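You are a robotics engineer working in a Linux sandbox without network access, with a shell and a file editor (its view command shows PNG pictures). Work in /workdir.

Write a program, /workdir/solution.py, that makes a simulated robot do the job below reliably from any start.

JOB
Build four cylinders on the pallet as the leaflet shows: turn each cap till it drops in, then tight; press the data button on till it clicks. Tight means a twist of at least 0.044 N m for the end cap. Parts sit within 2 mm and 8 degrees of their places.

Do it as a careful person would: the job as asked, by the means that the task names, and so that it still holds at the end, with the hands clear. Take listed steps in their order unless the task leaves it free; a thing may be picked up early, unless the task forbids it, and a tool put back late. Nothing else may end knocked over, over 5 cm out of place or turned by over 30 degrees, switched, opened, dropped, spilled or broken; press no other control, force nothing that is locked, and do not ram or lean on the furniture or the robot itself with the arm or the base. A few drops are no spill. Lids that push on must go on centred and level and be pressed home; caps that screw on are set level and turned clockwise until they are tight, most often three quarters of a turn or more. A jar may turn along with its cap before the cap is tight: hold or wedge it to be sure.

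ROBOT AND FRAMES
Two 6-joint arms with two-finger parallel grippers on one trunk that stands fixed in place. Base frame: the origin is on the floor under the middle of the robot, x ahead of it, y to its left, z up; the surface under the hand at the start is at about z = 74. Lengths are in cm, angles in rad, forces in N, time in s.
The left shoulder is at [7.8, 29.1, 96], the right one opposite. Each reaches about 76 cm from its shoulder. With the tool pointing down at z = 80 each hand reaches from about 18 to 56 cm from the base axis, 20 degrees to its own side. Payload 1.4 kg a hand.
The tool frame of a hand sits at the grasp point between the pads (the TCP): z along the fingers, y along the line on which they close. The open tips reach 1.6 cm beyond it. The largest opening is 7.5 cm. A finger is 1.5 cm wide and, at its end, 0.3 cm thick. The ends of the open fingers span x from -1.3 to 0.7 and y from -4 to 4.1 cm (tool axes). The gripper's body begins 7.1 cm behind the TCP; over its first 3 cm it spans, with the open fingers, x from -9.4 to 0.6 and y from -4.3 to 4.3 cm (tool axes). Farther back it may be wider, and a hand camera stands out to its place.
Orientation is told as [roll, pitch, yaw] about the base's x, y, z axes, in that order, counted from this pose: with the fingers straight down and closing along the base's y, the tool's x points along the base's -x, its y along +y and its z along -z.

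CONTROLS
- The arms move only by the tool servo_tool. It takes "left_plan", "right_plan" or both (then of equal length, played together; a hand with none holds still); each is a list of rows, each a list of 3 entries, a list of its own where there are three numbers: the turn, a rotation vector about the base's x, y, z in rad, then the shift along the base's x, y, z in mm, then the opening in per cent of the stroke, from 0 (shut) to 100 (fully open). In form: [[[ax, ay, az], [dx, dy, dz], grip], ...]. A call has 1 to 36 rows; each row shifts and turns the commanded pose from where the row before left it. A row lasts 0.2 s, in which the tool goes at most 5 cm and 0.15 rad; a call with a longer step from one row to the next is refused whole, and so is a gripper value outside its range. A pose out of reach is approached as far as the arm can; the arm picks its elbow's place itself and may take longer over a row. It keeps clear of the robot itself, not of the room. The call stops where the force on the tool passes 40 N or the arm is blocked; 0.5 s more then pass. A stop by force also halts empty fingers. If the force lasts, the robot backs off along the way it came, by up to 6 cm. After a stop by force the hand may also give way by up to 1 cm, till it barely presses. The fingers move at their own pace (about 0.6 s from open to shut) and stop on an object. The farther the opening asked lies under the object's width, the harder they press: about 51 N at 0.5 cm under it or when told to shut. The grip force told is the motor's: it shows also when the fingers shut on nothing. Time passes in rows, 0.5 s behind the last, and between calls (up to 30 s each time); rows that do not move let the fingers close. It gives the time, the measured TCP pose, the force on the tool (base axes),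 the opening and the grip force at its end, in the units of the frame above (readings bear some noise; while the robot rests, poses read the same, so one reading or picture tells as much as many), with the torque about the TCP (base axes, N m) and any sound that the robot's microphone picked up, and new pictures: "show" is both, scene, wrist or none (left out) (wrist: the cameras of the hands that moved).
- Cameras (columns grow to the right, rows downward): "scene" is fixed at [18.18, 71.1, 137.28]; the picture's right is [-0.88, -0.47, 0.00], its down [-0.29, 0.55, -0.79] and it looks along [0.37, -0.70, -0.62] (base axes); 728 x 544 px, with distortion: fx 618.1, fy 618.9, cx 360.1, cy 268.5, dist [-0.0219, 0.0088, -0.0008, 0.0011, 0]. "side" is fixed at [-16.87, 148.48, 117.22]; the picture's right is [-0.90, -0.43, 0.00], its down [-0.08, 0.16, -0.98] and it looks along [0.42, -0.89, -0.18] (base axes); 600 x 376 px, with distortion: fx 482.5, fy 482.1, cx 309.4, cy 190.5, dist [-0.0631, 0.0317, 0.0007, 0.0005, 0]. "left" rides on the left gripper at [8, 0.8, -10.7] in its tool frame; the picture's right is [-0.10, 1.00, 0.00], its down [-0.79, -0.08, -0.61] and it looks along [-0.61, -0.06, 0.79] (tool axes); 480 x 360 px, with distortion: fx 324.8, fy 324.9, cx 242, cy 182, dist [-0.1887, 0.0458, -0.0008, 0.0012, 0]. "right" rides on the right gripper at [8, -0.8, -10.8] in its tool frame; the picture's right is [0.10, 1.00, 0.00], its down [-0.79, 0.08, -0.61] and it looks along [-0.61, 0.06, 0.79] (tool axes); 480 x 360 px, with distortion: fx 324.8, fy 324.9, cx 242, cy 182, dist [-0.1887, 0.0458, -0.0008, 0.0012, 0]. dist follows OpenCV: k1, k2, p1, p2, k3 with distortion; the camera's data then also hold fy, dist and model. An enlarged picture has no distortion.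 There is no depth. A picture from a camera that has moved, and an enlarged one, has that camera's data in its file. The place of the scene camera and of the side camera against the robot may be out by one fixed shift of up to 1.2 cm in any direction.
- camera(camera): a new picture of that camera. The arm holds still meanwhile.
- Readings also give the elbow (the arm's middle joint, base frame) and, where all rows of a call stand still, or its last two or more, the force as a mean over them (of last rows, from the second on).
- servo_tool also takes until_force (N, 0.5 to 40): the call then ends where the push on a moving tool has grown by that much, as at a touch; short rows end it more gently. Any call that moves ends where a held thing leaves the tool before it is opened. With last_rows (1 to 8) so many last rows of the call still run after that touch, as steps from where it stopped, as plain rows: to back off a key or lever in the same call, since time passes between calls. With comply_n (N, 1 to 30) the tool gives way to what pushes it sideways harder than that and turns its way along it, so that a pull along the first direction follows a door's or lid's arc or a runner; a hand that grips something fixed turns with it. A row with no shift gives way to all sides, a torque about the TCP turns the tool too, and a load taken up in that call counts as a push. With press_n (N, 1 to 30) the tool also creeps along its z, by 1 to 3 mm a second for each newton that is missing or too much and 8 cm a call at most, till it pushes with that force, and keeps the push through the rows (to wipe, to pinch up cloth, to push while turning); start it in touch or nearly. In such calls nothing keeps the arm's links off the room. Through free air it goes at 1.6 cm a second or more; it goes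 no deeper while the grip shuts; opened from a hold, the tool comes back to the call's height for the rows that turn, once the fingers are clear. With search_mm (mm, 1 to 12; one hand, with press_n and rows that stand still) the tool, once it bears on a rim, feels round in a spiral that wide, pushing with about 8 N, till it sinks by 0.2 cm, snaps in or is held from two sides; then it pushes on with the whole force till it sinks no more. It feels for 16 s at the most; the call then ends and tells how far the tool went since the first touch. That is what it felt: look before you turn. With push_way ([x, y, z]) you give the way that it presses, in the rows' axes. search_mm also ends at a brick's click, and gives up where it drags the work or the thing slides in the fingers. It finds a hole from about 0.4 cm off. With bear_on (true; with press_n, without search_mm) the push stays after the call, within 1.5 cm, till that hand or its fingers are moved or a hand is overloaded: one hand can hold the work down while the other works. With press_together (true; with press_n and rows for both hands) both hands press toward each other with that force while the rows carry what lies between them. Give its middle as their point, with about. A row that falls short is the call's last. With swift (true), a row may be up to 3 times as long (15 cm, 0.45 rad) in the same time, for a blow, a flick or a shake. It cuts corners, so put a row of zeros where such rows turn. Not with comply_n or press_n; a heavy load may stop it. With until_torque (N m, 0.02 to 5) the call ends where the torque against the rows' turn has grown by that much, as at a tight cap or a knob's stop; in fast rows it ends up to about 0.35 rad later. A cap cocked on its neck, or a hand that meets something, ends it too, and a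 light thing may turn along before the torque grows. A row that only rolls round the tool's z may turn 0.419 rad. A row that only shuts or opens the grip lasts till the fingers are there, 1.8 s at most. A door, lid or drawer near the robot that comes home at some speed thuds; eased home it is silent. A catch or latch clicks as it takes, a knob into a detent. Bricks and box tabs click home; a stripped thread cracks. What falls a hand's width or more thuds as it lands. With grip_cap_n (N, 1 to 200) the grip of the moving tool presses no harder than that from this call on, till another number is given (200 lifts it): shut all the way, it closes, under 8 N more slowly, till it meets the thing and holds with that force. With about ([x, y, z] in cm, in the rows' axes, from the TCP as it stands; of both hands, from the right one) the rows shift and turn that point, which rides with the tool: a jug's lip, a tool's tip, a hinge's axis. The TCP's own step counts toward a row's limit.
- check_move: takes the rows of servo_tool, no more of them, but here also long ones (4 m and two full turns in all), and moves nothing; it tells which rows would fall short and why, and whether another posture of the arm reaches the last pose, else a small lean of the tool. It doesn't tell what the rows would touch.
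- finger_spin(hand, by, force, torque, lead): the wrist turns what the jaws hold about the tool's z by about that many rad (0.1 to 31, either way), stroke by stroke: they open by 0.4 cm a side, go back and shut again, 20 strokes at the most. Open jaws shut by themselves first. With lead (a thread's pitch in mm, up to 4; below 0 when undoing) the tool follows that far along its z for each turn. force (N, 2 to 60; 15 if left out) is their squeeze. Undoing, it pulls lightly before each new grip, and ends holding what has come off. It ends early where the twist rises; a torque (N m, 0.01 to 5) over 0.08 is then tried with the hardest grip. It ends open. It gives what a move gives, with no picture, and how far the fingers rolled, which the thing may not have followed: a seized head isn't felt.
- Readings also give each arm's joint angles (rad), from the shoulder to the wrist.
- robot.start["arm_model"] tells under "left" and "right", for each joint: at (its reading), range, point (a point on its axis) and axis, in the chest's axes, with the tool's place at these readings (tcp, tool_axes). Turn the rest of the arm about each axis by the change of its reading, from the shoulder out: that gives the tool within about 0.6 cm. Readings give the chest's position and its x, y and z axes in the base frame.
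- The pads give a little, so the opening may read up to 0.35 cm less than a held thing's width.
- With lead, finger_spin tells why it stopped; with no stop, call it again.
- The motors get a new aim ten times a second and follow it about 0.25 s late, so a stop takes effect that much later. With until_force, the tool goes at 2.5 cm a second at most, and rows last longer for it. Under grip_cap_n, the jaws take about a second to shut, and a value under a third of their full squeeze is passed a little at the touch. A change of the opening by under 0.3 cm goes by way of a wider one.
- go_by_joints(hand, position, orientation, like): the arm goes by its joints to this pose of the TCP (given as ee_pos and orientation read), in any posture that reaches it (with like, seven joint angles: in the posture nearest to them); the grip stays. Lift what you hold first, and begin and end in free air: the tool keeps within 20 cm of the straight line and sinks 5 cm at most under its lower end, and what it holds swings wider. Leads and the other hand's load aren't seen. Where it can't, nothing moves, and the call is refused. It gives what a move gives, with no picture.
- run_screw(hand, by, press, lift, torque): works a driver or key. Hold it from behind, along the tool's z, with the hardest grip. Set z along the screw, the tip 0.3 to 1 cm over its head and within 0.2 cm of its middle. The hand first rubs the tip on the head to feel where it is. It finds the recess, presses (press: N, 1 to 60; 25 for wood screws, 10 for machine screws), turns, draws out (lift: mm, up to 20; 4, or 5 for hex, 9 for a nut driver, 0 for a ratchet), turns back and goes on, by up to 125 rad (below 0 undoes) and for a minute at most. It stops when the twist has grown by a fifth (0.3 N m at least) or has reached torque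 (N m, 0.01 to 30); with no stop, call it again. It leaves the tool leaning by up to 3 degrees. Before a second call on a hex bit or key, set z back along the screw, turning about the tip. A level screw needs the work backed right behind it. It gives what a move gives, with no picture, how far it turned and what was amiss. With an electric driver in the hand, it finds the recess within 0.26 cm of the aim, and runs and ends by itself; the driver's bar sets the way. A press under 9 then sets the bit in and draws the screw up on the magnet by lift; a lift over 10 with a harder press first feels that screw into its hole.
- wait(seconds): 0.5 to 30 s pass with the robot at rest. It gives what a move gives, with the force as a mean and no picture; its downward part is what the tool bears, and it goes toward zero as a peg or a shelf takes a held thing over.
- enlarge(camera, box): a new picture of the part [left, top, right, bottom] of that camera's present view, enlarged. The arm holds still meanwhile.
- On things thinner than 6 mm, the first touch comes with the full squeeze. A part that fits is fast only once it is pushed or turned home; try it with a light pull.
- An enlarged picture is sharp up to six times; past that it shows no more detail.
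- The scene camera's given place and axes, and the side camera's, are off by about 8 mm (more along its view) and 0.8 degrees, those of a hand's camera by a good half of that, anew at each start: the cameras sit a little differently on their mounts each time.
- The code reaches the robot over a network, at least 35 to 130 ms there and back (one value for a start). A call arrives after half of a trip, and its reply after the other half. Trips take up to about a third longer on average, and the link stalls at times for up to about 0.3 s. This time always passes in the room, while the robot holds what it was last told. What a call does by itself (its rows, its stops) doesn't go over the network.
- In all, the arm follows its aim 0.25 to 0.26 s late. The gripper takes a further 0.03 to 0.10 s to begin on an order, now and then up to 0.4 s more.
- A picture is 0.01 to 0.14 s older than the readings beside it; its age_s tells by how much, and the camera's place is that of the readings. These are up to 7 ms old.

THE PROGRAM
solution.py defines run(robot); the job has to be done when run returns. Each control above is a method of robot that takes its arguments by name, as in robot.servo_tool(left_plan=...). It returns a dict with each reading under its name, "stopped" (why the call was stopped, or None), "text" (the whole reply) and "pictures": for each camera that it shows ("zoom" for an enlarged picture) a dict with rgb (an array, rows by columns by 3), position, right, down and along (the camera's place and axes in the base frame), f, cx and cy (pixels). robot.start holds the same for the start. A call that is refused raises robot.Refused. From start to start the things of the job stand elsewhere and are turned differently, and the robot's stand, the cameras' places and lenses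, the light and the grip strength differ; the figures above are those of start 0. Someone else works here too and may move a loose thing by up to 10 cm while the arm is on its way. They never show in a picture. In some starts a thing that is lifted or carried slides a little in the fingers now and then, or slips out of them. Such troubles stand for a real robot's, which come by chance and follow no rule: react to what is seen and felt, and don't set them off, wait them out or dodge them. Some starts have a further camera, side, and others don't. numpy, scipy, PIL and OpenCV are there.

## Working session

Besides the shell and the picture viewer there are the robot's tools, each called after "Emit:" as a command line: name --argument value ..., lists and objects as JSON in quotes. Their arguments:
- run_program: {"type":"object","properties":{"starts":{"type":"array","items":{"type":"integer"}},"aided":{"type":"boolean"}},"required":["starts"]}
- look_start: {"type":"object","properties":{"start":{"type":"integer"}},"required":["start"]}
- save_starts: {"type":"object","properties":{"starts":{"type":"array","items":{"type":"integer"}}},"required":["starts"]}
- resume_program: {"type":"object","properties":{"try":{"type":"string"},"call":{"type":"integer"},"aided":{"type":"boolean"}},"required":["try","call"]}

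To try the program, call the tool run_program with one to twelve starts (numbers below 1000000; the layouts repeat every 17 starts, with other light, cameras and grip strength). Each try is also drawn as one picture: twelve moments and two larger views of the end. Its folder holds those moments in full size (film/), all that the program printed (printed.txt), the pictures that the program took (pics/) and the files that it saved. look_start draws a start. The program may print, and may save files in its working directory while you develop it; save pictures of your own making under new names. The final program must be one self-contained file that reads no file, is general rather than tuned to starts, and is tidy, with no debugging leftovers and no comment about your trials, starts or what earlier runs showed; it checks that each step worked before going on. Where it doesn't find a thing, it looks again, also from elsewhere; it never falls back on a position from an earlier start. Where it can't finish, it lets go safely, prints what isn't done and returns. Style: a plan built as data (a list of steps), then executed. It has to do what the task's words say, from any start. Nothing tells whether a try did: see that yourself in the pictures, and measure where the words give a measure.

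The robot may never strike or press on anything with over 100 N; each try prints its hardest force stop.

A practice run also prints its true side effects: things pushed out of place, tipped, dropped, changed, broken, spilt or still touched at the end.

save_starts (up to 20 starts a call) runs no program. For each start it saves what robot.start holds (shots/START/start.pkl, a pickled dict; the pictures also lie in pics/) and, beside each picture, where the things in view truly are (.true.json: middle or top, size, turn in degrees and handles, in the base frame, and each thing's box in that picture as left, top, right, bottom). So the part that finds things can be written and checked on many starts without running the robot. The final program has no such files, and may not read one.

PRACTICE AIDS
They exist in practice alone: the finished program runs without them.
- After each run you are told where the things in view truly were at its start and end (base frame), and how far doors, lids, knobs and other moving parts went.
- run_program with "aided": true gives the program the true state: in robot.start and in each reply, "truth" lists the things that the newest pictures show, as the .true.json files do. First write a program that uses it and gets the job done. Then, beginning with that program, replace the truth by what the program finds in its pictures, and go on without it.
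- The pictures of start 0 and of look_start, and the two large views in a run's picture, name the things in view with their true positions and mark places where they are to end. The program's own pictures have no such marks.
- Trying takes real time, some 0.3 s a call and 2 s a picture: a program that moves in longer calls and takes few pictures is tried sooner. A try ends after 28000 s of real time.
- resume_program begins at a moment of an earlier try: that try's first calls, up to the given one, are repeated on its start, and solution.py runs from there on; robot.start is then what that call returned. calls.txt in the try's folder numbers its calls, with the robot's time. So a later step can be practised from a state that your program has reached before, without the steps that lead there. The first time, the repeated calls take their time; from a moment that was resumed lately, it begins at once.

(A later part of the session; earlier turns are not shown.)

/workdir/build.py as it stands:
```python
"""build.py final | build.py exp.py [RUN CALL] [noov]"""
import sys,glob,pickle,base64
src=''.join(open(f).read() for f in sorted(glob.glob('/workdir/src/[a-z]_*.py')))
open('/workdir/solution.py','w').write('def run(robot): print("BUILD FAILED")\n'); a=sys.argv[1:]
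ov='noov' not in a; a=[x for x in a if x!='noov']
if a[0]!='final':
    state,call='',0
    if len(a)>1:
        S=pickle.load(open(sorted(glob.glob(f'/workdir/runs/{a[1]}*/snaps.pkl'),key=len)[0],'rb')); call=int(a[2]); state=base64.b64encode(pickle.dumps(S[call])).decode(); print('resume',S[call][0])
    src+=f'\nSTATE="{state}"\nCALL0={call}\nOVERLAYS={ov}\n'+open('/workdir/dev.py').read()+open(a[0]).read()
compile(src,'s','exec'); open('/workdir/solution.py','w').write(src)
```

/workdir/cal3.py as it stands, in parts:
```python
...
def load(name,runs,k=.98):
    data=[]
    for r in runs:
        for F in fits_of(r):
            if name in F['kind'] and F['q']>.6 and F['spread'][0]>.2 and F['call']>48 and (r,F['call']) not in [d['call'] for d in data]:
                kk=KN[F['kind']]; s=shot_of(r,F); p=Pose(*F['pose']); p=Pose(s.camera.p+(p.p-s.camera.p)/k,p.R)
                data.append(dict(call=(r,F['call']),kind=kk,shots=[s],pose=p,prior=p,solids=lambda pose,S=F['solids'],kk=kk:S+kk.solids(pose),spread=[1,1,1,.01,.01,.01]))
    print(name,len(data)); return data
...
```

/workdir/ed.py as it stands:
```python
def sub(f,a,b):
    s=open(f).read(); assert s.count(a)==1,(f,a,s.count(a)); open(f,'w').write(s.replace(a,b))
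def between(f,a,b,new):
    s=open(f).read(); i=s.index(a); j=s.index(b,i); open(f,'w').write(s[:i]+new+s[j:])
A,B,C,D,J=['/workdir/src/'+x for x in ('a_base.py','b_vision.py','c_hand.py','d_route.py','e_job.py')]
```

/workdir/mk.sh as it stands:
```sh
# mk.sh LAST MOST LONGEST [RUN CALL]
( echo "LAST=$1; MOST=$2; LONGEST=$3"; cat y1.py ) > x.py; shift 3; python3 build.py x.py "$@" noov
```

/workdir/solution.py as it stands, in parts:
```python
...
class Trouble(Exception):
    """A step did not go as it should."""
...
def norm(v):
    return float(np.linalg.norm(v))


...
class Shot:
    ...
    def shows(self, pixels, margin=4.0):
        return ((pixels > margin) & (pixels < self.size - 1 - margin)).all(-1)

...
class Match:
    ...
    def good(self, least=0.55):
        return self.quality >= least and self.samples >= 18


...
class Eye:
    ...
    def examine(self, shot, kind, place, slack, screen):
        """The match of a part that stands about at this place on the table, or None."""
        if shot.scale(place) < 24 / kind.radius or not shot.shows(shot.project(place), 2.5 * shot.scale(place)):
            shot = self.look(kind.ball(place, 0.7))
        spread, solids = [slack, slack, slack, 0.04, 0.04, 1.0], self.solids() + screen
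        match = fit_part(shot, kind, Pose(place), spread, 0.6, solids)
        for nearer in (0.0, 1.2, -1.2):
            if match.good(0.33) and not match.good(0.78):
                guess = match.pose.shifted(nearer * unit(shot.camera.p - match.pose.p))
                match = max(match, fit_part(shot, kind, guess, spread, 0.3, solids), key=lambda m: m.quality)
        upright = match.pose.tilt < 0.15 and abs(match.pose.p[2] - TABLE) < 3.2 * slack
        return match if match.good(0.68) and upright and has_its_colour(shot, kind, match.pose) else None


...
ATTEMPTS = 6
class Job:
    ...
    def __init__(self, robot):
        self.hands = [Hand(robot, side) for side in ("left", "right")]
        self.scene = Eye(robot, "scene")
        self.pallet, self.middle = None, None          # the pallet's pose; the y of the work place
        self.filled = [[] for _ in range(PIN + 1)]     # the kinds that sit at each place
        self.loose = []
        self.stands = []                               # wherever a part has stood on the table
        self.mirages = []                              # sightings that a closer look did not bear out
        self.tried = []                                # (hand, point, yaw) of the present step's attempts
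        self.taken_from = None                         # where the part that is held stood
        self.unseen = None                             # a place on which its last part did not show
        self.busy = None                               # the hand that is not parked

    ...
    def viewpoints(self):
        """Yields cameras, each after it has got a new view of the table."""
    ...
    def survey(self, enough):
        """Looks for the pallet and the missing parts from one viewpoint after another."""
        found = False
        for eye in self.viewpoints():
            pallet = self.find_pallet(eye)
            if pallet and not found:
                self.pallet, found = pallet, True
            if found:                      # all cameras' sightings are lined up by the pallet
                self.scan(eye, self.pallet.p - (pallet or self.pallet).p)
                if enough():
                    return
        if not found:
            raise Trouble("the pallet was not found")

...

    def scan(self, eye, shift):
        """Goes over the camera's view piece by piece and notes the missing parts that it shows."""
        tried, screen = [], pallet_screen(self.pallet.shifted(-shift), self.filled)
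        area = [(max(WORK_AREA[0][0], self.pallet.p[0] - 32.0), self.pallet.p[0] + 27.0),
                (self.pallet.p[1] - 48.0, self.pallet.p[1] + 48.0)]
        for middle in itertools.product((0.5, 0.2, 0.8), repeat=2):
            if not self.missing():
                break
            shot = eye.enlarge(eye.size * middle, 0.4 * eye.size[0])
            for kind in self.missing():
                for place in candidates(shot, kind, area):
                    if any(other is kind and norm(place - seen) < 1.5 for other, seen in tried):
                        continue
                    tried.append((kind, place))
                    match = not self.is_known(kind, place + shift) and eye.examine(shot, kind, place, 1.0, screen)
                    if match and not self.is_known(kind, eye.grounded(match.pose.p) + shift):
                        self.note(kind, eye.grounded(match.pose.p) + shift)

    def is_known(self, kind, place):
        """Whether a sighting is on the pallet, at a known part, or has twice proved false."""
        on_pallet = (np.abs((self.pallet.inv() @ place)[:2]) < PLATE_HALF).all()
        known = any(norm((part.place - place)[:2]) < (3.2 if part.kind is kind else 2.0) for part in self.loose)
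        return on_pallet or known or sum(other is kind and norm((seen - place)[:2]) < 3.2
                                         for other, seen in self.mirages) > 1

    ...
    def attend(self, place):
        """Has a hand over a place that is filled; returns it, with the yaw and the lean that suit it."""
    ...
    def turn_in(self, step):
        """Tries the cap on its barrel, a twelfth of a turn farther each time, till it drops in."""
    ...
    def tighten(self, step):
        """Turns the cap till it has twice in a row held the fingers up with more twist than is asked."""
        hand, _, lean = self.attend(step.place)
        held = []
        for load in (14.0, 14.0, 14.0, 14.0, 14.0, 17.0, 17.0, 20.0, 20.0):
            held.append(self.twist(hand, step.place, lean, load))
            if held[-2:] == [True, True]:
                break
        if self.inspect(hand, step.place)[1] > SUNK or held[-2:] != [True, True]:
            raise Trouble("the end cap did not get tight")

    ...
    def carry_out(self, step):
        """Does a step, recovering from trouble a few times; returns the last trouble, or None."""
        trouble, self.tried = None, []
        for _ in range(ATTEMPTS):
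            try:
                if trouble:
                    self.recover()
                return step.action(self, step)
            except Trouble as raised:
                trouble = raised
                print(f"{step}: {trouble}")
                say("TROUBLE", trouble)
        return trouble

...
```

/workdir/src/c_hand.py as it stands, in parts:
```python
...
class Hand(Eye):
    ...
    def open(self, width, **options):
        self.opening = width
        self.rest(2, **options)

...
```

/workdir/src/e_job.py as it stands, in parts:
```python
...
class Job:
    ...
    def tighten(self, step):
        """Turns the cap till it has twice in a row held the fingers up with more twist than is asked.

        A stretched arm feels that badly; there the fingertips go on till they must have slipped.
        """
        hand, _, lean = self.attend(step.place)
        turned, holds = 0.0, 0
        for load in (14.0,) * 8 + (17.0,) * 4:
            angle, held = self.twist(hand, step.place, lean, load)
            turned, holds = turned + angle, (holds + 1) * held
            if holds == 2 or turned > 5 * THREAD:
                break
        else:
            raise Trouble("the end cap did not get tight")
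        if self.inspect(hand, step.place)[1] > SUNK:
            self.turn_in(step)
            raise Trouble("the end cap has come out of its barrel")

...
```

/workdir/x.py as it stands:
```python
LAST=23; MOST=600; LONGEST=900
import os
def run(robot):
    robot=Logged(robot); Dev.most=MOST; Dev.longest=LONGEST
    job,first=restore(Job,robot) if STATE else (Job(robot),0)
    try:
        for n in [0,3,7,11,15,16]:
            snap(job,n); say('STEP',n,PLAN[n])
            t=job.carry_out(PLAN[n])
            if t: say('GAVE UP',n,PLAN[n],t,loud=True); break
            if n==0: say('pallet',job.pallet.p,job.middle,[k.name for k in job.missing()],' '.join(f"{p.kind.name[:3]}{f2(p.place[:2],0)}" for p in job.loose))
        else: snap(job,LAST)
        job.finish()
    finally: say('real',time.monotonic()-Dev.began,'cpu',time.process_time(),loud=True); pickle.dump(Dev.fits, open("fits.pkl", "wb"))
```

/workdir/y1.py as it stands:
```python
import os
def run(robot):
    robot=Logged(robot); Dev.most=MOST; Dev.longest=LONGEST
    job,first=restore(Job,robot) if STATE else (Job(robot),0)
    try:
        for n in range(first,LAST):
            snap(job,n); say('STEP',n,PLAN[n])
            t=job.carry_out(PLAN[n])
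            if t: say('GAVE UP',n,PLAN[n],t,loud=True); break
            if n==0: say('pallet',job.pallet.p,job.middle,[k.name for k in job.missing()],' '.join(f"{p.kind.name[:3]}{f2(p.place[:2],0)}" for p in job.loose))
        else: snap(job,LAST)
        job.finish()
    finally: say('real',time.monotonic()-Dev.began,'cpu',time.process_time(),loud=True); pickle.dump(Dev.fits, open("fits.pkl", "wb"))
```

```bash
cd /workdir && cat > truthof.py <<'EOF'
import json,glob,numpy as np
def layout(s):
    T={}
    for f in glob.glob(f'/workdir/shots/{s%17}/**/*.true.json',recursive=True):
        j=json.load(open(f)); j=j['things'] if isinstance(j,dict) else j
        for t in j:
            if any(k in t['name'] for k in ("barrel","piston","spring","cap","data")): T[(t['name'],tuple(t['centre']))]=1
    return [(n,np.array(c)) for n,c in T]
EOF
sed -i 's/^    best={}$/    from truthof import layout; P+=layout(int(d.split("start")[1].split("_")[0])); best={}/' an19.py; python3 an19.py 040 042; python3 -c "
from truthof import *
print([len(layout(s)) for s in range(17)])"
```

```text
large piston true n 31 q pct [0.82 0.95 0.98] dist pct [1.4 2.5 3.2]
    false (0.95, '042_start36', '51', 'large piston', np.float64(3.7), np.float64(3.7), 80)
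    false (0.94, '042_start36', '52', 'large piston', np.float64(3.6), np.float64(3.6), 80)
spring true n 63 q pct [0.68 0.8  0.89] dist pct [1.  2.5 3.3]
    false (0.9, '042_start36', '55', 'end cap', np.float64(3.0), np.float64(4.2), 240)
end cap true n 44 q pct [0.79 0.86 0.92] dist pct [1.2 2.1 3.4]
    false (0.9, '040_start17', '30', 'end cap', np.float64(8.7), np.float64(8.7), 84)
    false (0.99, '040_start19', '45', 'end cap', np.float64(3.6), np.float64(3.6), 83)
    false (1.0, '040_start19', '46', 'end cap', np.float64(3.7), np.float64(3.7), 37)
    false (1.0, '040_start19', '66', 'small piston', np.float64(7.7), np.float64(12.5), 84)
    false (0.72, '040_start21', '39', 'narrow-bore barrel', np.float64(18.4), np.float64(48.7), 60)
    false (0.7, '040_start21', '39', 'narrow-bore barrel', np.float64(19.3), np.float64(49.7), 61)
    false (0.94, '040_start21', '46', 'coil spring', np.float64(5.3), np.float64(21.7), 84)
    false (0.97, '040_start24', '17', 'coil spring', np.float64(8.7), np.float64(26.8), 64)
    false (0.8, '040_start24', '34', 'wide-bore barrel', np.float64(20.7), np.float64(51.7), 84)
    false (0.89, '040_start25', '38', 'large piston', np.float64(7.5), np.float64(13.3), 82)
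    false (0.82, '040_start26', '21', 'coil spring', np.float64(6.4), np.float64(19.5), 84)
    false (0.69, '040_start27', '45', 'large piston', np.float64(8.5), np.float64(21.1), 74)
    false (0.85, '040_start28', '17', 'wide-bore barrel', np.float64(20.3), np.float64(20.6), 84)
    false (0.83, '040_start29', '42', 'coil spring', np.float64(12.2), np.float64(14.7), 84)
    false (1.0, '040_start31', '36', 'coil spring', np.float64(16.1), np.float64(17.9), 83)
    false (0.68, '040_start32', '21', 'wide-bore barrel', np.float64(18.1), np.float64(20.1), 84)
    false (0.71, '040_start32', '21', 'wide-bore barrel', np.float64(16.8), np.float64(19.7), 84)
    false (0.74, '040_start32', '21', 'wide-bore barrel', np.float64(17.6), np.float64(20.0), 84)
    false (0.87, '040_start32', '27', 'coil spring', np.float64(6.5), np.float64(10.8), 84)
    false (0.98, '040_start33', '42', 'end cap', np.float64(3.9), np.float64(3.9), 83)
    false (0.98, '040_start33', '43', 'end cap', np.float64(7.5), np.float64(7.5), 63)
    false (1.0, '042_start36', '56', 'end cap', np.float64(4.4), np.float64(4.4), 83)
    false (0.99, '042_start36', '57', 'end cap', np.float64(4.7), np.float64(4.7), 83)
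    false (0.98, '042_start36', '58', 'end cap', np.float64(5.0), np.float64(5.0), 64)
    false (0.75, '042_start36', '78', 'small piston', np.float64(8.4), np.float64(13.0), 84)
    false (0.9, '042_start38', '32', 'coil spring', np.float64(4.9), np.float64(20.1), 81)
    false (0.68, '042_start44', '53', 'large piston', np.float64(9.1), np.float64(18.4), 57)
    false (0.75, '042_start49', '21', 'wide-bore barrel', np.float64(18.5), np.float64(20.1), 84)
    false (0.79, '042_start49', '21', 'wide-bore barrel', np.float64(18.0), np.float64(20.0), 84)
    false (0.9, '042_start49', '26', 'coil spring', np.float64(5.9), np.float64(10.5), 84)
wide-bore barrel true n 32 q pct [0.81 0.88 0.97] dist pct [1.2 2.5 3. ]
small piston true n 27 q pct [0.7  0.92 0.95] dist pct [1.5 2.9 3.4]
    false (0.69, '040_start21', '47', 'coil spring', np.float64(1.1), np.float64(38.1), 32)
    false (0.8, '040_start26', '39', 'coil spring', np.float64(1.5), np.float64(35.8), 25)
    false (0.69, '040_start27', '22', 'coil spring', np.float64(0.5), np.float64(49.7), 77)
    false (0.71, '040_start31', '69', 'small piston', np.float64(6.8), np.float64(6.8), 76)
    false (0.8, '040_start31', '69', 'small piston', np.float64(4.7), np.float64(4.7), 76)
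    false (1.0, '042_start36', '53', 'small piston', np.float64(4.2), np.float64(4.2), 76)
    false (0.71, '042_start44', '24', 'coil spring', np.float64(1.9), np.float64(9.5), 48)
    false (0.74, '042_start44', '27', 'coil spring', np.float64(2.0), np.float64(51.2), 76)
narrow-bore barrel true n 30 q pct [0.9  0.93 0.96] dist pct [1.2 2.4 3.2]
    false (0.94, '040_start32', '65', 'narrow-bore barrel', np.float64(4.6), np.float64(4.6), 168)
    false (0.97, '040_start32', '65', 'narrow-bore barrel', np.float64(4.9), np.float64(4.9), 143)
[15, 15, 15, 15, 15, 15, 15, 15, 15, 15, 15, 15, 15, 15, 15, 15, 15]Traceback (most recent call last):
  File "/workdir/an19.py", line 20, in <module>
    print(k,'true n',len(t),'q pct',np.percentile(t,[0,10,50]).round(2),'dist pct',np.percentile([x[6] for x in v if x[0]],[50,90,100]).round(1))
                                    ~~~~~~~~~~~~~^^^^^^^^^^^^^
    return _quantile_unchecked(
        a, q, axis, out, overwrite_input, method, keepdims, weights)
    return _ureduce(a,
                    func=_quantile_ureduce_func,
    ...<5 lines>...
                    overwrite_input=overwrite_input,
                    method=method)
    r = func(a, **kwargs)
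    result = _quantile(arr,
                       quantiles=q,
    ...<2 lines>...
                       out=out,
                       weights=wgt)
    slices_having_nans = np.isnan(arr[-1, ...])
                                  ~~~^^^^^^^^^
IndexError: index -1 is out of bounds for axis 0 with size 0
```

```bash
cd /workdir && cat > e7.py <<'EOF'
exec(open('ed.py').read())
sub(J,'''        for eye in self.viewpoints():
            pallet''','''        for rank, eye in enumerate(self.viewpoints()):
            pallet''')
sub(J,"self.scan(eye, self.pallet.p - (pallet or self.pallet).p)","self.scan(eye, self.pallet.p - (pallet or self.pallet).p, 0.82 if rank < 5 else 0.7)")
sub(J,'''    def scan(self, eye, shift):
        """Goes over the camera's view piece by piece and notes the missing parts that it shows."""''','''    def scan(self, eye, shift, least):
        """Goes over the camera's view piece by piece and notes the missing parts that match so well."""''')
sub(J,"if match and not self.is_known(kind, eye.grounded","if match and match.good(least) and not self.is_known(kind, eye.grounded")
sub(J,'''        known = any(norm((part.place - place)[:2]) < (3.2 if part.kind is kind else 2.0) for part in self.loose)
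''','''        known = any(norm((part.place - place)[:2]) < (2 * kind.radius + 1.6 if part.kind is kind else 2.0)
                    for part in self.loose)
''')
sub(J,'''        hand, _, lean = self.attend(step.place)
        turned, holds = 0.0, 0
''','''        if step.place in self.unsure:
            self.turn_in(step)
        self.unsure.add(step.place)
        hand, _, lean = self.attend(step.place)
        turned, holds = 0.0, 0
''')
sub(J,'''            self.turn_in(step)
            raise Trouble("the end cap has come out''','''            raise Trouble("the end cap has come out''')
sub(J,'''        if step.place in self.unsure:
            self.turn_in(step)
        self.unsure.add(step.place)
''','''        if self.attempt:                       # after trouble, the cap may no longer be in
            self.turn_in(step)
''')
sub(J,'''        for _ in range(ATTEMPTS):
            try:''','''        for self.attempt in range(ATTEMPTS):
            try:''')
sub(J,'''        self.tried = []   ''','''        self.attempt = 0                               # how often the present step has failed
        self.tried = []   ''')
sub(B,"if match.good(0.33) and not match.good(0.78):","if match.good(0.33) and not match.good(0.82):")
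EOF
python3 e7.py && sh mk.sh 23 2600 4000 && python3 -c "import ast;ast.parse(open('solution.py').read())"
```

```text
(no output)
```

Emit:
run_program --starts '[34,53,55,39,41,61,46,47,48,66,50,43]' --aided true

```text
start 34: the program ran to its end; ended at 1227 s after 1040 calls; force stops 0; side effects: none; picture: runs/043_start34/film.png
truly, at the start (base frame, cm): workpiece pallet middle [55.2, 6.6, 76.4], turned 92.0 degrees; wide-bore barrel middle [32.4, 19.8, 75.2], turned -121.0 degrees; large piston middle [40.6, 29.1, 75.1], turned -40.0 degrees; coil spring middle [52.4, 28.6, 74.8], turned 38.0 degrees; narrow-bore barrel middle [59.0, 36.9, 75.2], turned -32.0 degrees; small piston middle [36.5, -8.8, 75.1], turned -24.0 degrees; coil spring middle [32.4, -12.5, 74.8], turned -18.0 degrees; wide-bore barrel middle [39.6, 13.9, 75.2], turned 171.0 degrees; large piston middle [46.3, 16.5, 75.1], turned 153.0 degrees; coil spring middle [38.1, 2.9, 74.8], turned 24.0 degrees; narrow-bore barrel middle [61.6, 21.0, 75.2], turned 63.0 degrees; small piston middle [27.7, 27.6, 75.1], turned 104.0 degrees; coil spring middle [54.2, -12.4, 74.8], turned -50.0 degrees; end cap middle [60.3, -19.8, 74.4], turned 6.0 degrees; end cap middle [50.4, -4.2, 74.4], turned 40.0 degrees; end cap middle [42.3, -11.1, 74.4], turned -89.0 degrees
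truly, at the end (base frame, cm): workpiece pallet middle [55.2, 6.6, 76.4], turned 92.0 degrees; wide-bore barrel middle [49.5, 9.7, 78.7], turned -121.0 degrees; large piston middle [49.5, 9.7, 78.8], turned -76.0 degrees; coil spring middle [49.4, 9.8, 79.0], turned -3.0 degrees; narrow-bore barrel middle [60.7, 10.1, 78.7], turned -131.0 degrees; small piston middle [60.6, 10.1, 78.8], turned -6.0 degrees; coil spring middle [60.7, 10.1, 79.0], turned 7.0 degrees; wide-bore barrel middle [60.9, 3.5, 78.7], turned 158.0 degrees; large piston middle [61.0, 3.4, 78.8], turned 132.0 degrees; coil spring middle [61.1, 3.3, 79.0], turned 26.0 degrees; narrow-bore barrel middle [49.8, 3.1, 78.7], turned 20.0 degrees; small piston middle [49.9, 3.1, 78.8], turned 104.0 degrees; coil spring middle [49.9, 3.1, 79.0], turned -52.0 degrees; end cap middle [60.9, 3.5, 80.0], turned 32.0 degrees; end cap middle [49.5, 9.7, 80.0], turned -5.0 degrees; end cap middle [49.8, 3.1, 80.0], turned -90.0 degrees
[1040 1227s] real 1448.83 cpu 165.55

start 53: the program ran to its end; ended at 1583 s after 1219 calls; force stops 0; side effects: none; picture: runs/043_start53/film.png
truly, at the start (base frame, cm): workpiece pallet middle [58.0, -9.3, 76.4], turned -174.0 degrees; wide-bore barrel middle [41.8, 6.0, 75.2], turned 60.0 degrees; large piston middle [39.9, -16.7, 75.1], turned -110.0 degrees; coil spring middle [52.4, 10.7, 74.8], turned 158.0 degrees; narrow-bore barrel middle [64.7, 23.3, 75.2], turned 112.0 degrees; small piston middle [46.1, -24.4, 75.1], turned 18.0 degrees; coil spring middle [54.4, -32.6, 74.8], turned 121.0 degrees; wide-bore barrel middle [52.1, 18.6, 75.2], turned 149.0 degrees; large piston middle [33.0, -19.5, 75.1], turned 27.0 degrees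; coil spring middle [37.3, -32.6, 74.8], turned 11.0 degrees; narrow-bore barrel middle [34.9, 17.3, 75.2], turned 93.0 degrees; small piston middle [53.3, 6.3, 75.1], turned 170.0 degrees; coil spring middle [33.8, -11.3, 74.8], turned -152.0 degrees; end cap middle [44.1, -30.3, 74.4], turned 0.0 degrees; end cap middle [53.6, -38.9, 74.4], turned 6.0 degrees; end cap middle [41.0, -37.9, 74.4], turned -123.0 degrees
truly, at the end (base frame, cm): workpiece pallet middle [58.1, -9.3, 76.4], turned -174.0 degrees; wide-bore barrel middle [55.4, -15.1, 78.7], turned 19.0 degrees; large piston middle [55.5, -15.1, 78.8], turned -128.0 degrees; coil spring middle [60.8, -3.4, 79.0], turned 124.0 degrees; narrow-bore barrel middle [62.0, -14.3, 78.7], turned 26.0 degrees; small piston middle [54.2, -4.1, 78.8], turned 34.0 degrees; coil spring middle [55.6, -15.0, 79.0], turned 171.0 degrees; wide-bore barrel middle [60.7, -3.4, 78.7], turned 105.0 degrees; large piston middle [60.8, -3.4, 78.8], turned 23.0 degrees; coil spring middle [62.0, -14.4, 79.0], turned -28.0 degrees; narrow-bore barrel middle [54.2, -4.1, 78.7], turned 57.0 degrees; small piston middle [62.0, -14.4, 78.8], turned 97.0 degrees; coil spring middle [54.2, -4.1, 79.0], turned -164.0 degrees; end cap middle [55.4, -15.1, 80.0], turned 19.0 degrees; end cap middle [62.0, -14.3, 80.0], turned -85.0 degrees; end cap middle [60.7, -3.4, 80.0], turned -153.0 degrees
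[1219 1582s] real 1720.92 cpu 196.04

start 55: the program ran to its end; ended at 1609 s after 1335 calls; force stops 0; side effects: none; picture: runs/043_start55/film.png
truly, at the start (base frame, cm): workpiece pallet middle [53.7, 7.3, 76.4], turned 96.0 degrees; wide-bore barrel middle [46.2, 18.3, 75.2], turned 16.0 degrees; large piston middle [40.5, 17.9, 75.1], turned 114.0 degrees; coil spring middle [40.4, -30.3, 74.8], turned -169.0 degrees; narrow-bore barrel middle [31.2, 6.9, 75.2], turned 90.0 degrees; small piston middle [36.8, 26.8, 75.1], turned -71.0 degrees; coil spring middle [55.9, -17.3, 74.8], turned 38.0 degrees; wide-bore barrel middle [51.3, 25.6, 75.2], turned -87.0 degrees; large piston middle [39.7, -4.1, 75.1], turned -122.0 degrees; coil spring middle [29.8, 20.5, 74.8], turned -135.0 degrees; narrow-bore barrel middle [68.4, 27.1, 75.2], turned -157.0 degrees; small piston middle [59.7, 19.7, 75.1], turned 64.0 degrees; coil spring middle [48.1, -5.0, 74.8], turned -3.0 degrees; end cap middle [33.2, -28.1, 74.4], turned 121.0 degrees; end cap middle [37.4, -19.0, 74.4], turned -149.0 degrees; end cap middle [33.6, -3.5, 74.4], turned -107.0 degrees
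truly, at the end (base frame, cm): workpiece pallet middle [53.7, 7.3, 76.4], turned 95.0 degrees; wide-bore barrel middle [48.0, 10.0, 78.7], turned -11.0 degrees; large piston middle [59.6, 4.5, 78.8], turned 64.0 degrees; coil spring middle [59.7, 4.5, 79.0], turned -159.0 degrees; narrow-bore barrel middle [48.6, 3.4, 78.7], turned 94.0 degrees; small piston middle [48.6, 3.4, 78.8], turned -63.0 degrees; coil spring middle [48.5, 3.4, 79.0], turned 57.0 degrees; wide-bore barrel middle [59.5, 4.5, 78.7], turned -150.0 degrees; large piston middle [48.0, 10.0, 78.8], turned -105.0 degrees; coil spring middle [48.0, 10.0, 79.0], turned -129.0 degrees; narrow-bore barrel middle [59.1, 11.1, 78.7], turned 136.0 degrees; small piston middle [59.1, 11.1, 78.8], turned 19.0 degrees; coil spring middle [59.1, 11.1, 79.0], turned -13.0 degrees; end cap middle [59.5, 4.5, 80.0], turned -10.0 degrees; end cap middle [59.1, 11.1, 80.0], turned 129.0 degrees; end cap middle [48.0, 10.0, 80.0], turned -128.0 degrees
small piston at pocket 3: the small piston is not where it was seen
[1335 1609s] real 1740.48 cpu 166.24

start 39: the program ran to its end; ended at 1206 s after 1147 calls; force stops 0; side effects: none; picture: runs/043_start39/film.png
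truly, at the start (base frame, cm): workpiece pallet middle [38.3, -8.9, 76.4], turned 0.0 degrees; wide-bore barrel middle [39.9, 7.8, 75.2], turned -160.0 degrees; large piston middle [20.5, -17.5, 75.1], turned -20.0 degrees; coil spring middle [46.7, 3.7, 74.8], turned 42.0 degrees; narrow-bore barrel middle [53.6, 9.8, 75.2], turned -147.0 degrees; small piston middle [30.5, 7.6, 75.1], turned -8.0 degrees; coil spring middle [38.9, -41.7, 74.8], turned 119.0 degrees; wide-bore barrel middle [20.7, -11.0, 75.2], turned 87.0 degrees; large piston middle [30.3, 13.0, 75.1], turned -146.0 degrees; coil spring middle [45.9, -21.5, 74.8], turned -101.0 degrees; narrow-bore barrel middle [50.4, -6.8, 75.2], turned 159.0 degrees; small piston middle [23.5, 10.9, 75.1], turned 93.0 degrees; coil spring middle [30.3, -33.9, 74.8], turned -22.0 degrees; end cap middle [40.8, -27.4, 74.4], turned -167.0 degrees; end cap middle [43.9, -36.0, 74.4], turned 108.0 degrees; end cap middle [51.5, -18.2, 74.4], turned 54.0 degrees
truly, at the end (base frame, cm): workpiece pallet middle [38.2, -9.0, 76.4], turned 0.0 degrees; wide-bore barrel middle [41.7, -3.5, 78.7], turned 180.0 degrees; large piston middle [35.0, -14.5, 78.8], turned -46.0 degrees; coil spring middle [41.6, -3.4, 79.0], turned -2.0 degrees; narrow-bore barrel middle [35.0, -3.4, 78.7], turned 166.0 degrees; small piston middle [41.6, -14.6, 78.8], turned -50.0 degrees; coil spring middle [41.6, -14.6, 79.0], turned 125.0 degrees; wide-bore barrel middle [35.0, -14.5, 78.7], turned 58.0 degrees; large piston middle [41.7, -3.5, 78.8], turned -180.0 degrees; coil spring middle [35.0, -14.5, 79.0], turned -81.0 degrees; narrow-bore barrel middle [41.6, -14.6, 78.7], turned 175.0 degrees; small piston middle [35.1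, -3.4, 78.8], turned 62.0 degrees; coil spring middle [35.1, -3.5, 79.0], turned 22.0 degrees; end cap middle [41.7, -3.5, 80.0], turned -168.0 degrees; end cap middle [41.6, -14.6, 80.0], turned 63.0 degrees; end cap middle [35.0, -14.5, 80.0], turned 74.0 degrees
[1147 1206s] real 1516.79 cpu 192.96

start 41: the program ran to its end; ended at 1152 s after 1033 calls; force stops 0; side effects: none; picture: runs/043_start41/film.png
truly, at the start (base frame, cm): workpiece pallet middle [44.4, 13.4, 76.4], turned 173.0 degrees; wide-bore barrel middle [29.4, 18.8, 75.2], turned 148.0 degrees; large piston middle [49.2, 39.4, 75.1], turned 54.0 degrees; coil spring middle [38.3, -20.0, 74.8], turned 38.0 degrees; narrow-bore barrel middle [20.8, 15.0, 75.2], turned 49.0 degrees; small piston middle [25.1, 30.1, 75.1], turned -83.0 degrees; coil spring middle [36.3, -15.0, 74.8], turned -1.0 degrees; wide-bore barrel middle [47.3, 28.3, 75.2], turned 64.0 degrees; large piston middle [28.5, 13.5, 75.1], turned -178.0 degrees; coil spring middle [43.2, -3.8, 74.8], turned -101.0 degrees; narrow-bore barrel middle [26.3, 36.6, 75.2], turned 137.0 degrees; small piston middle [29.0, 3.8, 75.1], turned -91.0 degrees; coil spring middle [40.1, -14.5, 74.8], turned -110.0 degrees; end cap middle [24.9, -1.4, 74.4], turned 22.0 degrees; end cap middle [23.3, -13.4, 74.4], turned 86.0 degrees; end cap middle [20.2, 7.9, 74.4], turned -117.0 degrees
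truly, at the end (base frame, cm): workpiece pallet middle [44.4, 13.4, 76.4], turned 173.0 degrees; wide-bore barrel middle [48.5, 18.5, 78.7], turned 179.0 degrees; large piston middle [48.5, 18.4, 78.8], turned 27.0 degrees; narrow-bore barrel middle [41.9, 19.4, 78.7], turned 71.0 degrees; small piston middle [41.9, 19.4, 78.8], turned -64.0 degrees; wide-bore barrel middle [40.4, 8.4, 78.7], turned 27.0 degrees; large piston middle [40.5, 8.4, 78.8], turned 179.0 degrees; coil spring middle [48.4, 18.3, 79.0], turned -83.0 degrees; narrow-bore barrel middle [47.1, 7.5, 78.7], turned 40.0 degrees; small piston middle [47.0, 7.5, 78.8], turned -78.0 degrees; coil spring middle [40.6, 8.5, 79.0], turned -81.0 degrees; end cap middle [48.5, 18.5, 80.0], turned 56.0 degrees; end cap middle [47.1, 7.5, 80.0], turned 147.0 degrees; end cap middle [41.9, 19.4, 80.0], turned -170.0 degrees; end cap middle [40.4, 8.4, 80.0], turned -80.0 degrees; data button middle [44.4, 13.4, 78.9], turned -88.0 degrees
[1033 1152s] real 1377.05 cpu 158.51

start 61: the program ran to its end; ended at 1258 s after 1053 calls; force stops 0; side effects: none; picture: runs/043_start61/film.png
truly, at the start (base frame, cm): workpiece pallet middle [38.5, -1.0, 76.4], turned -171.0 degrees; wide-bore barrel middle [27.2, 20.6, 75.2], turned 83.0 degrees; large piston middle [26.9, 3.5, 75.1], turned -82.0 degrees; coil spring middle [33.3, 21.9, 74.8], turned -148.0 degrees; narrow-bore barrel middle [55.7, 32.5, 75.2], turned -136.0 degrees; small piston middle [27.4, 27.2, 75.1], turned -106.0 degrees; coil spring middle [38.9, -20.7, 74.8], turned 157.0 degrees; wide-bore barrel middle [38.5, 23.5, 75.2], turned 92.0 degrees; large piston middle [59.6, 24.6, 75.1], turned 85.0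 degrees; coil spring middle [22.0, -3.1, 74.8], turned -136.0 degrees; narrow-bore barrel middle [46.0, 20.1, 75.2], turned 87.0 degrees; small piston middle [29.3, 37.6, 75.1], turned 67.0 degrees; coil spring middle [18.9, 1.0, 74.8], turned 156.0 degrees; end cap middle [43.4, -33.2, 74.4], turned 91.0 degrees; end cap middle [51.7, -21.4, 74.4], turned -100.0 degrees; end cap middle [49.9, 2.9, 74.4], turned -15.0 degrees
truly, at the end (base frame, cm): workpiece pallet middle [38.5, -1.0, 76.4], turned -171.0 degrees; wide-bore barrel middle [36.1, -7.0, 78.7], turned 26.0 degrees; large piston middle [36.2, -7.0, 78.8], turned -126.0 degrees; coil spring middle [40.9, 4.9, 79.0], turned -174.0 degrees; narrow-bore barrel middle [34.4, 3.9, 78.7], turned 169.0 degrees; small piston middle [34.4, 3.9, 78.8], turned -106.0 degrees; wide-bore barrel middle [40.9, 4.9, 78.7], turned 61.0 degrees; large piston middle [41.0, 4.9, 78.8], turned 50.0 degrees; coil spring middle [34.4, 3.9, 79.0], turned -109.0 degrees; narrow-bore barrel middle [42.7, -6.0, 78.7], turned 38.0 degrees; small piston middle [42.7, -6.1, 78.8], turned -51.0 degrees; coil spring middle [36.3, -6.9, 79.0], turned 66.0 degrees; end cap middle [36.1, -7.0, 80.0], turned 137.0 degrees; end cap middle [42.7, -6.0, 80.0], turned -76.0 degrees; end cap middle [34.4, 3.9, 80.0], turned -54.0 degrees; end cap middle [40.9, 4.9, 80.0], turned 72.0 degrees
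end cap at pocket 2: the fingers did not get round the end cap
[1053 1258s] real 1463.56 cpu 189.71

start 46: the program ran to its end; ended at 1524 s after 1396 calls; force stops 0; side effects: none; picture: runs/043_start46/film.png
truly, at the start (base frame, cm): workpiece pallet middle [50.2, -3.4, 76.4], turned -178.0 degrees; wide-bore barrel middle [38.6, 23.9, 75.2], turned -89.0 degrees; large piston middle [47.1, -16.8, 75.1], turned -82.0 degrees; coil spring middle [28.5, 0.5, 74.8], turned -55.0 degrees; narrow-bore barrel middle [47.7, 17.2, 75.2], turned -97.0 degrees; small piston middle [63.0, -7.9, 75.1], turned -105.0 degrees; coil spring middle [63.6, -16.0, 74.8], turned 170.0 degrees; wide-bore barrel middle [61.1, 6.4, 75.2], turned 162.0 degrees; large piston middle [50.2, 23.0, 75.1], turned -22.0 degrees; coil spring middle [28.5, -32.1, 74.8], turned -169.0 degrees; narrow-bore barrel middle [59.1, 18.5, 75.2], turned 178.0 degrees; small piston middle [42.4, 9.9, 75.1], turned -109.0 degrees; coil spring middle [35.1, -19.6, 74.8], turned 12.0 degrees; end cap middle [58.3, -17.8, 74.4], turned -155.0 degrees; end cap middle [52.6, -25.0, 74.4], turned 101.0 degrees; end cap middle [34.9, -11.3, 74.4], turned 19.0 degrees
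truly, at the end (base frame, cm): workpiece pallet middle [50.2, -3.4, 76.4], turned -178.0 degrees; wide-bore barrel middle [53.5, 2.2, 78.7], turned 148.0 degrees; large piston middle [47.2, -9.0, 78.8], turned -86.0 degrees; coil spring middle [46.9, 2.1, 79.0], turned -44.0 degrees; narrow-bore barrel middle [46.8, 2.1, 78.7], turned -122.0 degrees; small piston middle [53.8, -8.8, 78.8], turned -144.0 degrees; coil spring middle [53.4, 2.2, 79.0], turned 140.0 degrees; wide-bore barrel middle [47.2, -9.1, 78.7], turned 125.0 degrees; large piston middle [53.4, 2.2, 78.8], turned -88.0 degrees; coil spring middle [47.0, -9.0, 79.0], turned 179.0 degrees; narrow-bore barrel middle [53.7, -8.8, 78.7], turned 61.0 degrees; small piston middle [46.8, 2.1, 78.8], turned -122.0 degrees; coil spring middle [53.8, -8.8, 79.0], turned -27.0 degrees; end cap middle [46.8, 2.1, 80.0], turned 112.0 degrees; end cap middle [53.7, -8.8, 80.0], turned 80.0 degrees; end cap middle [47.2, -9.1, 80.0], turned -1.0 degrees
spring at pocket 3: the spring is not where it was seen
end cap at pocket 1: the end cap is not where it was seen
[1396 1524s] real 1838.63 cpu 237.35

start 47: the program ran to its end; ended at 1445 s after 1261 calls; force stops 0; side effects: none; picture: runs/043_start47/film.png
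truly, at the start (base frame, cm): workpiece pallet middle [52.6, 6.5, 76.4], turned -96.0 degrees; wide-bore barrel middle [33.1, 26.9, 75.2], turned -96.0 degrees; large piston middle [39.4, 13.3, 75.1], turned 176.0 degrees; coil spring middle [31.3, 9.8, 74.8], turned -155.0 degrees; narrow-bore barrel middle [64.0, 23.4, 75.2], turned 106.0 degrees; small piston middle [38.9, 19.4, 75.1], turned 98.0 degrees; coil spring middle [38.3, 9.3, 74.8], turned 18.0 degrees; wide-bore barrel middle [50.7, -8.7, 75.2], turned -14.0 degrees; large piston middle [32.0, 18.4, 75.1], turned 116.0 degrees; coil spring middle [59.6, -16.9, 74.8], turned -31.0 degrees; narrow-bore barrel middle [50.0, 29.8, 75.2], turned 0.0 degrees; small piston middle [45.0, 22.4, 75.1], turned -172.0 degrees; coil spring middle [28.1, -20.9, 74.8], turned 0.0 degrees; end cap middle [43.6, -8.7, 74.4], turned -97.0 degrees; end cap middle [64.8, -16.1, 74.4], turned -96.0 degrees; end cap middle [58.6, -8.2, 74.4], turned 43.0 degrees
truly, at the end (base frame, cm): workpiece pallet middle [52.6, 6.5, 76.4], turned -96.0 degrees; wide-bore barrel middle [47.5, 10.4, 78.7], turned -127.0 degrees; large piston middle [57.8, 2.7, 78.8], turned 166.0 degrees; coil spring middle [58.6, 9.2, 79.0], turned -166.0 degrees; narrow-bore barrel middle [58.5, 9.2, 78.7], turned 63.0 degrees; small piston middle [58.6, 9.2, 78.8], turned 64.0 degrees; coil spring middle [47.6, 10.3, 79.0], turned 16.0 degrees; wide-bore barrel middle [57.8, 2.7, 78.7], turned -7.0 degrees; large piston middle [47.5, 10.3, 78.8], turned 103.0 degrees; coil spring middle [46.7, 3.8, 79.0], turned -3.0 degrees; narrow-bore barrel middle [46.7, 3.9, 78.7], turned -35.0 degrees; small piston middle [46.8, 3.9, 78.8], turned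 174.0 degrees; coil spring middle [57.8, 2.7, 79.0], turned 35.0 degrees; end cap middle [47.5, 10.4, 80.0], turned -118.0 degrees; end cap middle [57.8, 2.7, 80.0], turned -118.0 degrees; end cap middle [46.7, 3.9, 80.0], turned 93.0 degrees
[1261 1445s] real 1687.43 cpu 219.03

start 48: the program crashed; ended at 1298 s after 2601 calls; force stops 0; side effects: none; picture: runs/043_start48/film.png
truly, at the start (base frame, cm): workpiece pallet middle [50.4, 21.9, 76.4], turned 178.0 degrees; wide-bore barrel middle [66.1, 9.3, 75.2], turned 46.0 degrees; large piston middle [60.2, 41.2, 75.1], turned -88.0 degrees; coil spring middle [28.3, -0.7, 74.8], turned -99.0 degrees; narrow-bore barrel middle [39.9, 33.0, 75.2], turned -107.0 degrees; small piston middle [38.6, 42.4, 75.1], turned 140.0 degrees; coil spring middle [28.3, -9.1, 74.8], turned -107.0 degrees; wide-bore barrel middle [63.8, 27.5, 75.2], turned -67.0 degrees; large piston middle [60.0, 18.3, 75.1], turned 173.0 degrees; coil spring middle [33.5, -19.6, 74.8], turned 166.0 degrees; narrow-bore barrel middle [32.3, 31.7, 75.2], turned -21.0 degrees; small piston middle [47.4, 8.8, 75.1], turned -97.0 degrees; coil spring middle [40.2, 3.0, 74.8], turned 164.0 degrees; end cap middle [34.5, -3.0, 74.4], turned -8.0 degrees; end cap middle [54.6, 7.3, 74.4], turned 136.0 degrees; end cap middle [51.3, -4.1, 74.4], turned 19.0 degrees
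truly, at the end (base frame, cm): workpiece pallet middle [50.4, 21.9, 76.4], turned 178.0 degrees; wide-bore barrel middle [47.0, 16.5, 78.7], turned 27.0 degrees; large piston middle [60.2, 41.2, 75.1], turned -88.0 degrees; coil spring middle [28.3, -0.7, 74.8], turned -99.0 degrees; narrow-bore barrel middle [53.6, 16.2, 78.7], turned -131.0 degrees; small piston middle [53.6, 16.2, 78.8], turned -173.0 degrees; coil spring middle [28.3, -9.1, 74.8], turned -107.0 degrees; wide-bore barrel middle [53.8, 27.3, 78.7], turned -68.0 degrees; large piston middle [53.9, 27.3, 78.8], turned -135.0 degrees; coil spring middle [33.5, -19.6, 74.8], turned 166.0 degrees; narrow-bore barrel middle [47.4, 27.6, 78.7], turned -29.0 degrees; small piston middle [49.0, 8.1, 74.6], turned 104.0 degrees; coil spring middle [40.2, 3.0, 74.8], turned 164.0 degrees; end cap middle [34.5, -3.0, 74.4], turned -8.0 degrees; end cap middle [54.6, 7.3, 74.4], turned 136.0 degrees; end cap middle [51.3, -4.1, 74.4], turned 19.0 degrees
small piston at pocket 3: the small piston is not where it was seen
small piston at pocket 3: the small piston is not seen on its place
small piston at pocket 3: the small piston is not where it was seen
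small piston at pocket 4: no small piston was found
small piston at pocket 4: no small piston was found
small piston at pocket 4: no small piston was found
small piston at pocket 4: no small piston was found
small piston at pocket 4: the small piston is not where it was seen
[2601 1297s] real 1997.64 cpu 269.88
Traceback (most recent call last):
  File "solution.py", line 2014, in run
    t=job.carry_out(PLAN[n])
  File "solution.py", line 1860, in carry_out
    return step.action(self, step)
           ~~~~~~~~~~~^^^^^^^^^^^^
  File "solution.py", line 1761, in set_in
    hand = self.fetch(kind, place)
  File "solution.py", line 1508, in fetch
    part, route = self.choose(kind, place)
                  ~~~~~~~~~~~^^^^^^^^^^^^^
  File "solution.py", line 1480, in choose
    self.survey(lambda: any(part.kind is kind for part in self.loose))
    ~~~~~~~~~~~^^^^^^^^^^^^^^^^^^^^^^^^^^^^^^^^^^^^^^^^^^^^^^^^^^^^^^^
  File "solution.py", line 1366, in survey
    self.scan(eye, self.pallet.p - (pallet or self.pallet).p, 0.82 if rank < 5 else 0.7)
    ~~~~~~~~~^^^^^^^^^^^^^^^^^^^^^^^^^^^^^^^^^^^^^^^^^^^^^^^^^^^^^^^^^^^^^^^^^^^^^^^^^^^
  File "solution.py", line 1387, in scan
    shot = eye.enlarge(eye.size * middle, 0.4 * eye.size[0])
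  File "solution.py", line 729, in enlarge
    picture = self.call(self.robot.enlarge, camera=self.name, box=box)["pictures"]["zoom"]
              ~~~~~~~~~^^^^^^^^^^^^^^^^^^^^^^^^^^^^^^^^^^^^^^^^^^^^^^^
  File "solution.py", line 721, in call
    return control(**arguments)
  File "solution.py", line 1927, in call
    if Dev.calls - CALL0 > Dev.most or time.monotonic() - Dev.began > Dev.longest: raise Watchdog("WATCHDOG")
                                                                                   ^^^^^^^^^^^^^^^^^^^^^^^^^^
<run_path>.Watchdog: WATCHDOG

start 66: the program ran to its end; ended at 1185 s after 1081 calls; force stops 0; side effects: none; picture: runs/043_start66/film.png
truly, at the start (base frame, cm): workpiece pallet middle [40.3, 4.2, 76.4], turned -88.0 degrees; wide-bore barrel middle [48.8, 17.6, 75.2], turned 95.0 degrees; large piston middle [38.8, 16.5, 75.1], turned 76.0 degrees; coil spring middle [25.3, -7.9, 74.8], turned 11.0 degrees; narrow-bore barrel middle [33.8, 25.8, 75.2], turned 60.0 degrees; small piston middle [21.3, 21.1, 75.1], turned -11.0 degrees; coil spring middle [21.7, -8.7, 74.8], turned -3.0 degrees; wide-bore barrel middle [26.0, 11.9, 75.2], turned 117.0 degrees; large piston middle [41.0, 33.9, 75.1], turned 158.0 degrees; coil spring middle [46.4, -17.9, 74.8], turned 170.0 degrees; narrow-bore barrel middle [30.5, 34.3, 75.2], turned -83.0 degrees; small piston middle [18.3, 29.8, 75.1], turned -129.0 degrees; coil spring middle [31.3, -8.1, 74.8], turned 73.0 degrees; end cap middle [28.8, -14.7, 74.4], turned 64.0 degrees; end cap middle [22.4, 3.0, 74.4], turned 17.0 degrees; end cap middle [51.1, -7.6, 74.4], turned 89.0 degrees
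truly, at the end (base frame, cm): workpiece pallet middle [40.3, 4.1, 76.4], turned -88.0 degrees; wide-bore barrel middle [46.0, 1.0, 78.7], turned 52.0 degrees; large piston middle [46.0, 1.0, 78.8], turned 52.0 degrees; coil spring middle [34.8, 0.7, 79.0], turned -29.0 degrees; narrow-bore barrel middle [34.9, 0.7, 78.7], turned 2.0 degrees; small piston middle [34.9, 0.7, 78.8], turned -4.0 degrees; coil spring middle [34.7, 7.3, 79.0], turned 18.0 degrees; wide-bore barrel middle [34.7, 7.3, 78.7], turned 125.0 degrees; large piston middle [34.7, 7.4, 78.8], turned 107.0 degrees; coil spring middle [46.0, 0.8, 79.0], turned -166.0 degrees; narrow-bore barrel middle [45.8, 7.5, 78.7], turned -143.0 degrees; small piston middle [45.7, 7.5, 78.8], turned -151.0 degrees; coil spring middle [45.7, 7.5, 79.0], turned 92.0 degrees; end cap middle [45.8, 7.5, 80.0], turned 87.0 degrees; end cap middle [34.7, 7.3, 80.0], turned -1.0 degrees; end cap middle [46.0, 1.0, 80.0], turned 53.0 degrees
[1081 1185s] real 1442.47 cpu 161.04

start 50: the program ran to its end; ended at 1244 s after 1021 calls; force stops 0; side effects: none; picture: runs/043_start50/film.png
truly, at the start (base frame, cm): workpiece pallet middle [48.8, -7.5, 76.4], turned 180.0 degrees; wide-bore barrel middle [62.8, 28.2, 75.2], turned -100.0 degrees; large piston middle [30.3, -1.2, 75.1], turned 15.0 degrees; coil spring middle [47.7, -19.4, 74.8], turned -164.0 degrees; narrow-bore barrel middle [39.6, 19.7, 75.2], turned 177.0 degrees; small piston middle [62.5, -18.6, 75.1], turned 15.0 degrees; coil spring middle [43.0, 5.3, 74.8], turned 27.0 degrees; wide-bore barrel middle [56.9, 17.4, 75.2], turned -136.0 degrees; large piston middle [33.1, 16.7, 75.1], turned 90.0 degrees;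 coil spring middle [34.6, -15.4, 74.8], turned -142.0 degrees; narrow-bore barrel middle [53.5, 6.4, 75.2], turned 166.0 degrees; small piston middle [29.2, 20.6, 75.1], turned 157.0 degrees; coil spring middle [38.8, -35.5, 74.8], turned -63.0 degrees; end cap middle [53.9, -37.4, 74.4], turned -125.0 degrees; end cap middle [72.0, -31.4, 74.4], turned 46.0 degrees; end cap middle [58.7, -7.2, 74.4], turned 2.0 degrees
truly, at the end (base frame, cm): workpiece pallet middle [48.4, -7.6, 76.4], turned -180.0 degrees; wide-bore barrel middle [45.2, -13.3, 78.7], turned 175.0 degrees; large piston middle [45.2, -13.3, 78.8], turned -22.0 degrees; coil spring middle [51.8, -2.0, 79.0], turned -153.0 degrees; narrow-bore barrel middle [51.9, -13.1, 78.7], turned 135.0 degrees; small piston middle [51.8, -13.1, 78.8], turned 19.0 degrees; coil spring middle [51.9, -13.1, 79.0], turned -3.0 degrees; wide-bore barrel middle [51.8, -2.0, 78.7], turned -166.0 degrees; large piston middle [51.8, -2.0, 78.8], turned 55.0 degrees; coil spring middle [45.2, -13.4, 79.0], turned -151.0 degrees; narrow-bore barrel middle [45.2, -2.1, 78.7], turned 123.0 degrees; small piston middle [45.2, -2.1, 78.8], turned 150.0 degrees; coil spring middle [45.1, -2.1, 79.0], turned -50.0 degrees; end cap middle [45.2, -2.1, 80.0], turned -120.0 degrees; end cap middle [51.8, -2.0, 80.0], turned 71.0 degrees; end cap middle [45.2, -13.3, 80.0], turned -65.0 degrees
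end cap at pocket 3: the end cap is not seen in the fingers
[1021 1244s] real 1421.15 cpu 161.68

start 43: the program ran to its end; ended at 1312 s after 1129 calls; force stops 0; side effects: none; picture: runs/043_start43/film.png
truly, at the start (base frame, cm): workpiece pallet middle [34.6, 1.5, 76.4], turned 2.0 degrees; wide-bore barrel middle [37.9, 26.3, 75.2], turned 56.0 degrees; large piston middle [28.4, 19.0, 75.1], turned 149.0 degrees; coil spring middle [23.4, -20.6, 74.8], turned -116.0 degrees; narrow-bore barrel middle [35.4, 18.0, 75.2], turned 169.0 degrees; small piston middle [43.8, 10.6, 75.1], turned 83.0 degrees; coil spring middle [49.7, -5.7, 74.8], turned -9.0 degrees; wide-bore barrel middle [55.1, 24.2, 75.2], turned 78.0 degrees; large piston middle [54.8, 7.8, 75.1], turned -77.0 degrees; coil spring middle [40.3, -27.1, 74.8], turned -78.0 degrees; narrow-bore barrel middle [44.4, 19.5, 75.2], turned 81.0 degrees; small piston middle [23.5, 17.3, 75.1], turned 146.0 degrees; coil spring middle [48.0, -25.3, 74.8], turned 140.0 degrees; end cap middle [38.9, -32.9, 74.4], turned 28.0 degrees; end cap middle [28.7, -13.6, 74.4], turned 57.0 degrees; end cap middle [40.9, -17.8, 74.4], turned -72.0 degrees
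truly, at the end (base frame, cm): workpiece pallet middle [34.7, 1.5, 76.4], turned 2.0 degrees; wide-bore barrel middle [31.7, -4.2, 78.7], turned 59.0 degrees; large piston middle [37.8, 7.0, 78.8], turned 150.0 degrees; coil spring middle [31.3, 6.8, 79.0], turned -99.0 degrees; narrow-bore barrel middle [38.3, -3.9, 78.7], turned 133.0 degrees; small piston middle [31.3, 6.9, 78.8], turned 110.0 degrees; coil spring middle [37.8, 6.9, 79.0], turned 35.0 degrees; wide-bore barrel middle [37.8, 7.1, 78.7], turned 117.0 degrees; large piston middle [31.8, -4.2, 78.8], turned -161.0 degrees; coil spring middle [31.8, -4.2, 79.0], turned -75.0 degrees; narrow-bore barrel middle [31.3, 6.9, 78.7], turned 26.0 degrees; small piston middle [38.3, -3.9, 78.8], turned 102.0 degrees; coil spring middle [38.2, -3.9, 79.0], turned 164.0 degrees; end cap middle [38.3, -3.9, 80.0], turned -96.0 degrees; end cap middle [37.8, 7.1, 80.0], turned 119.0 degrees; end cap middle [31.7, -4.2, 80.0], turned -69.0 degrees
[1129 1312s] real 1546.78 cpu 166.77
```

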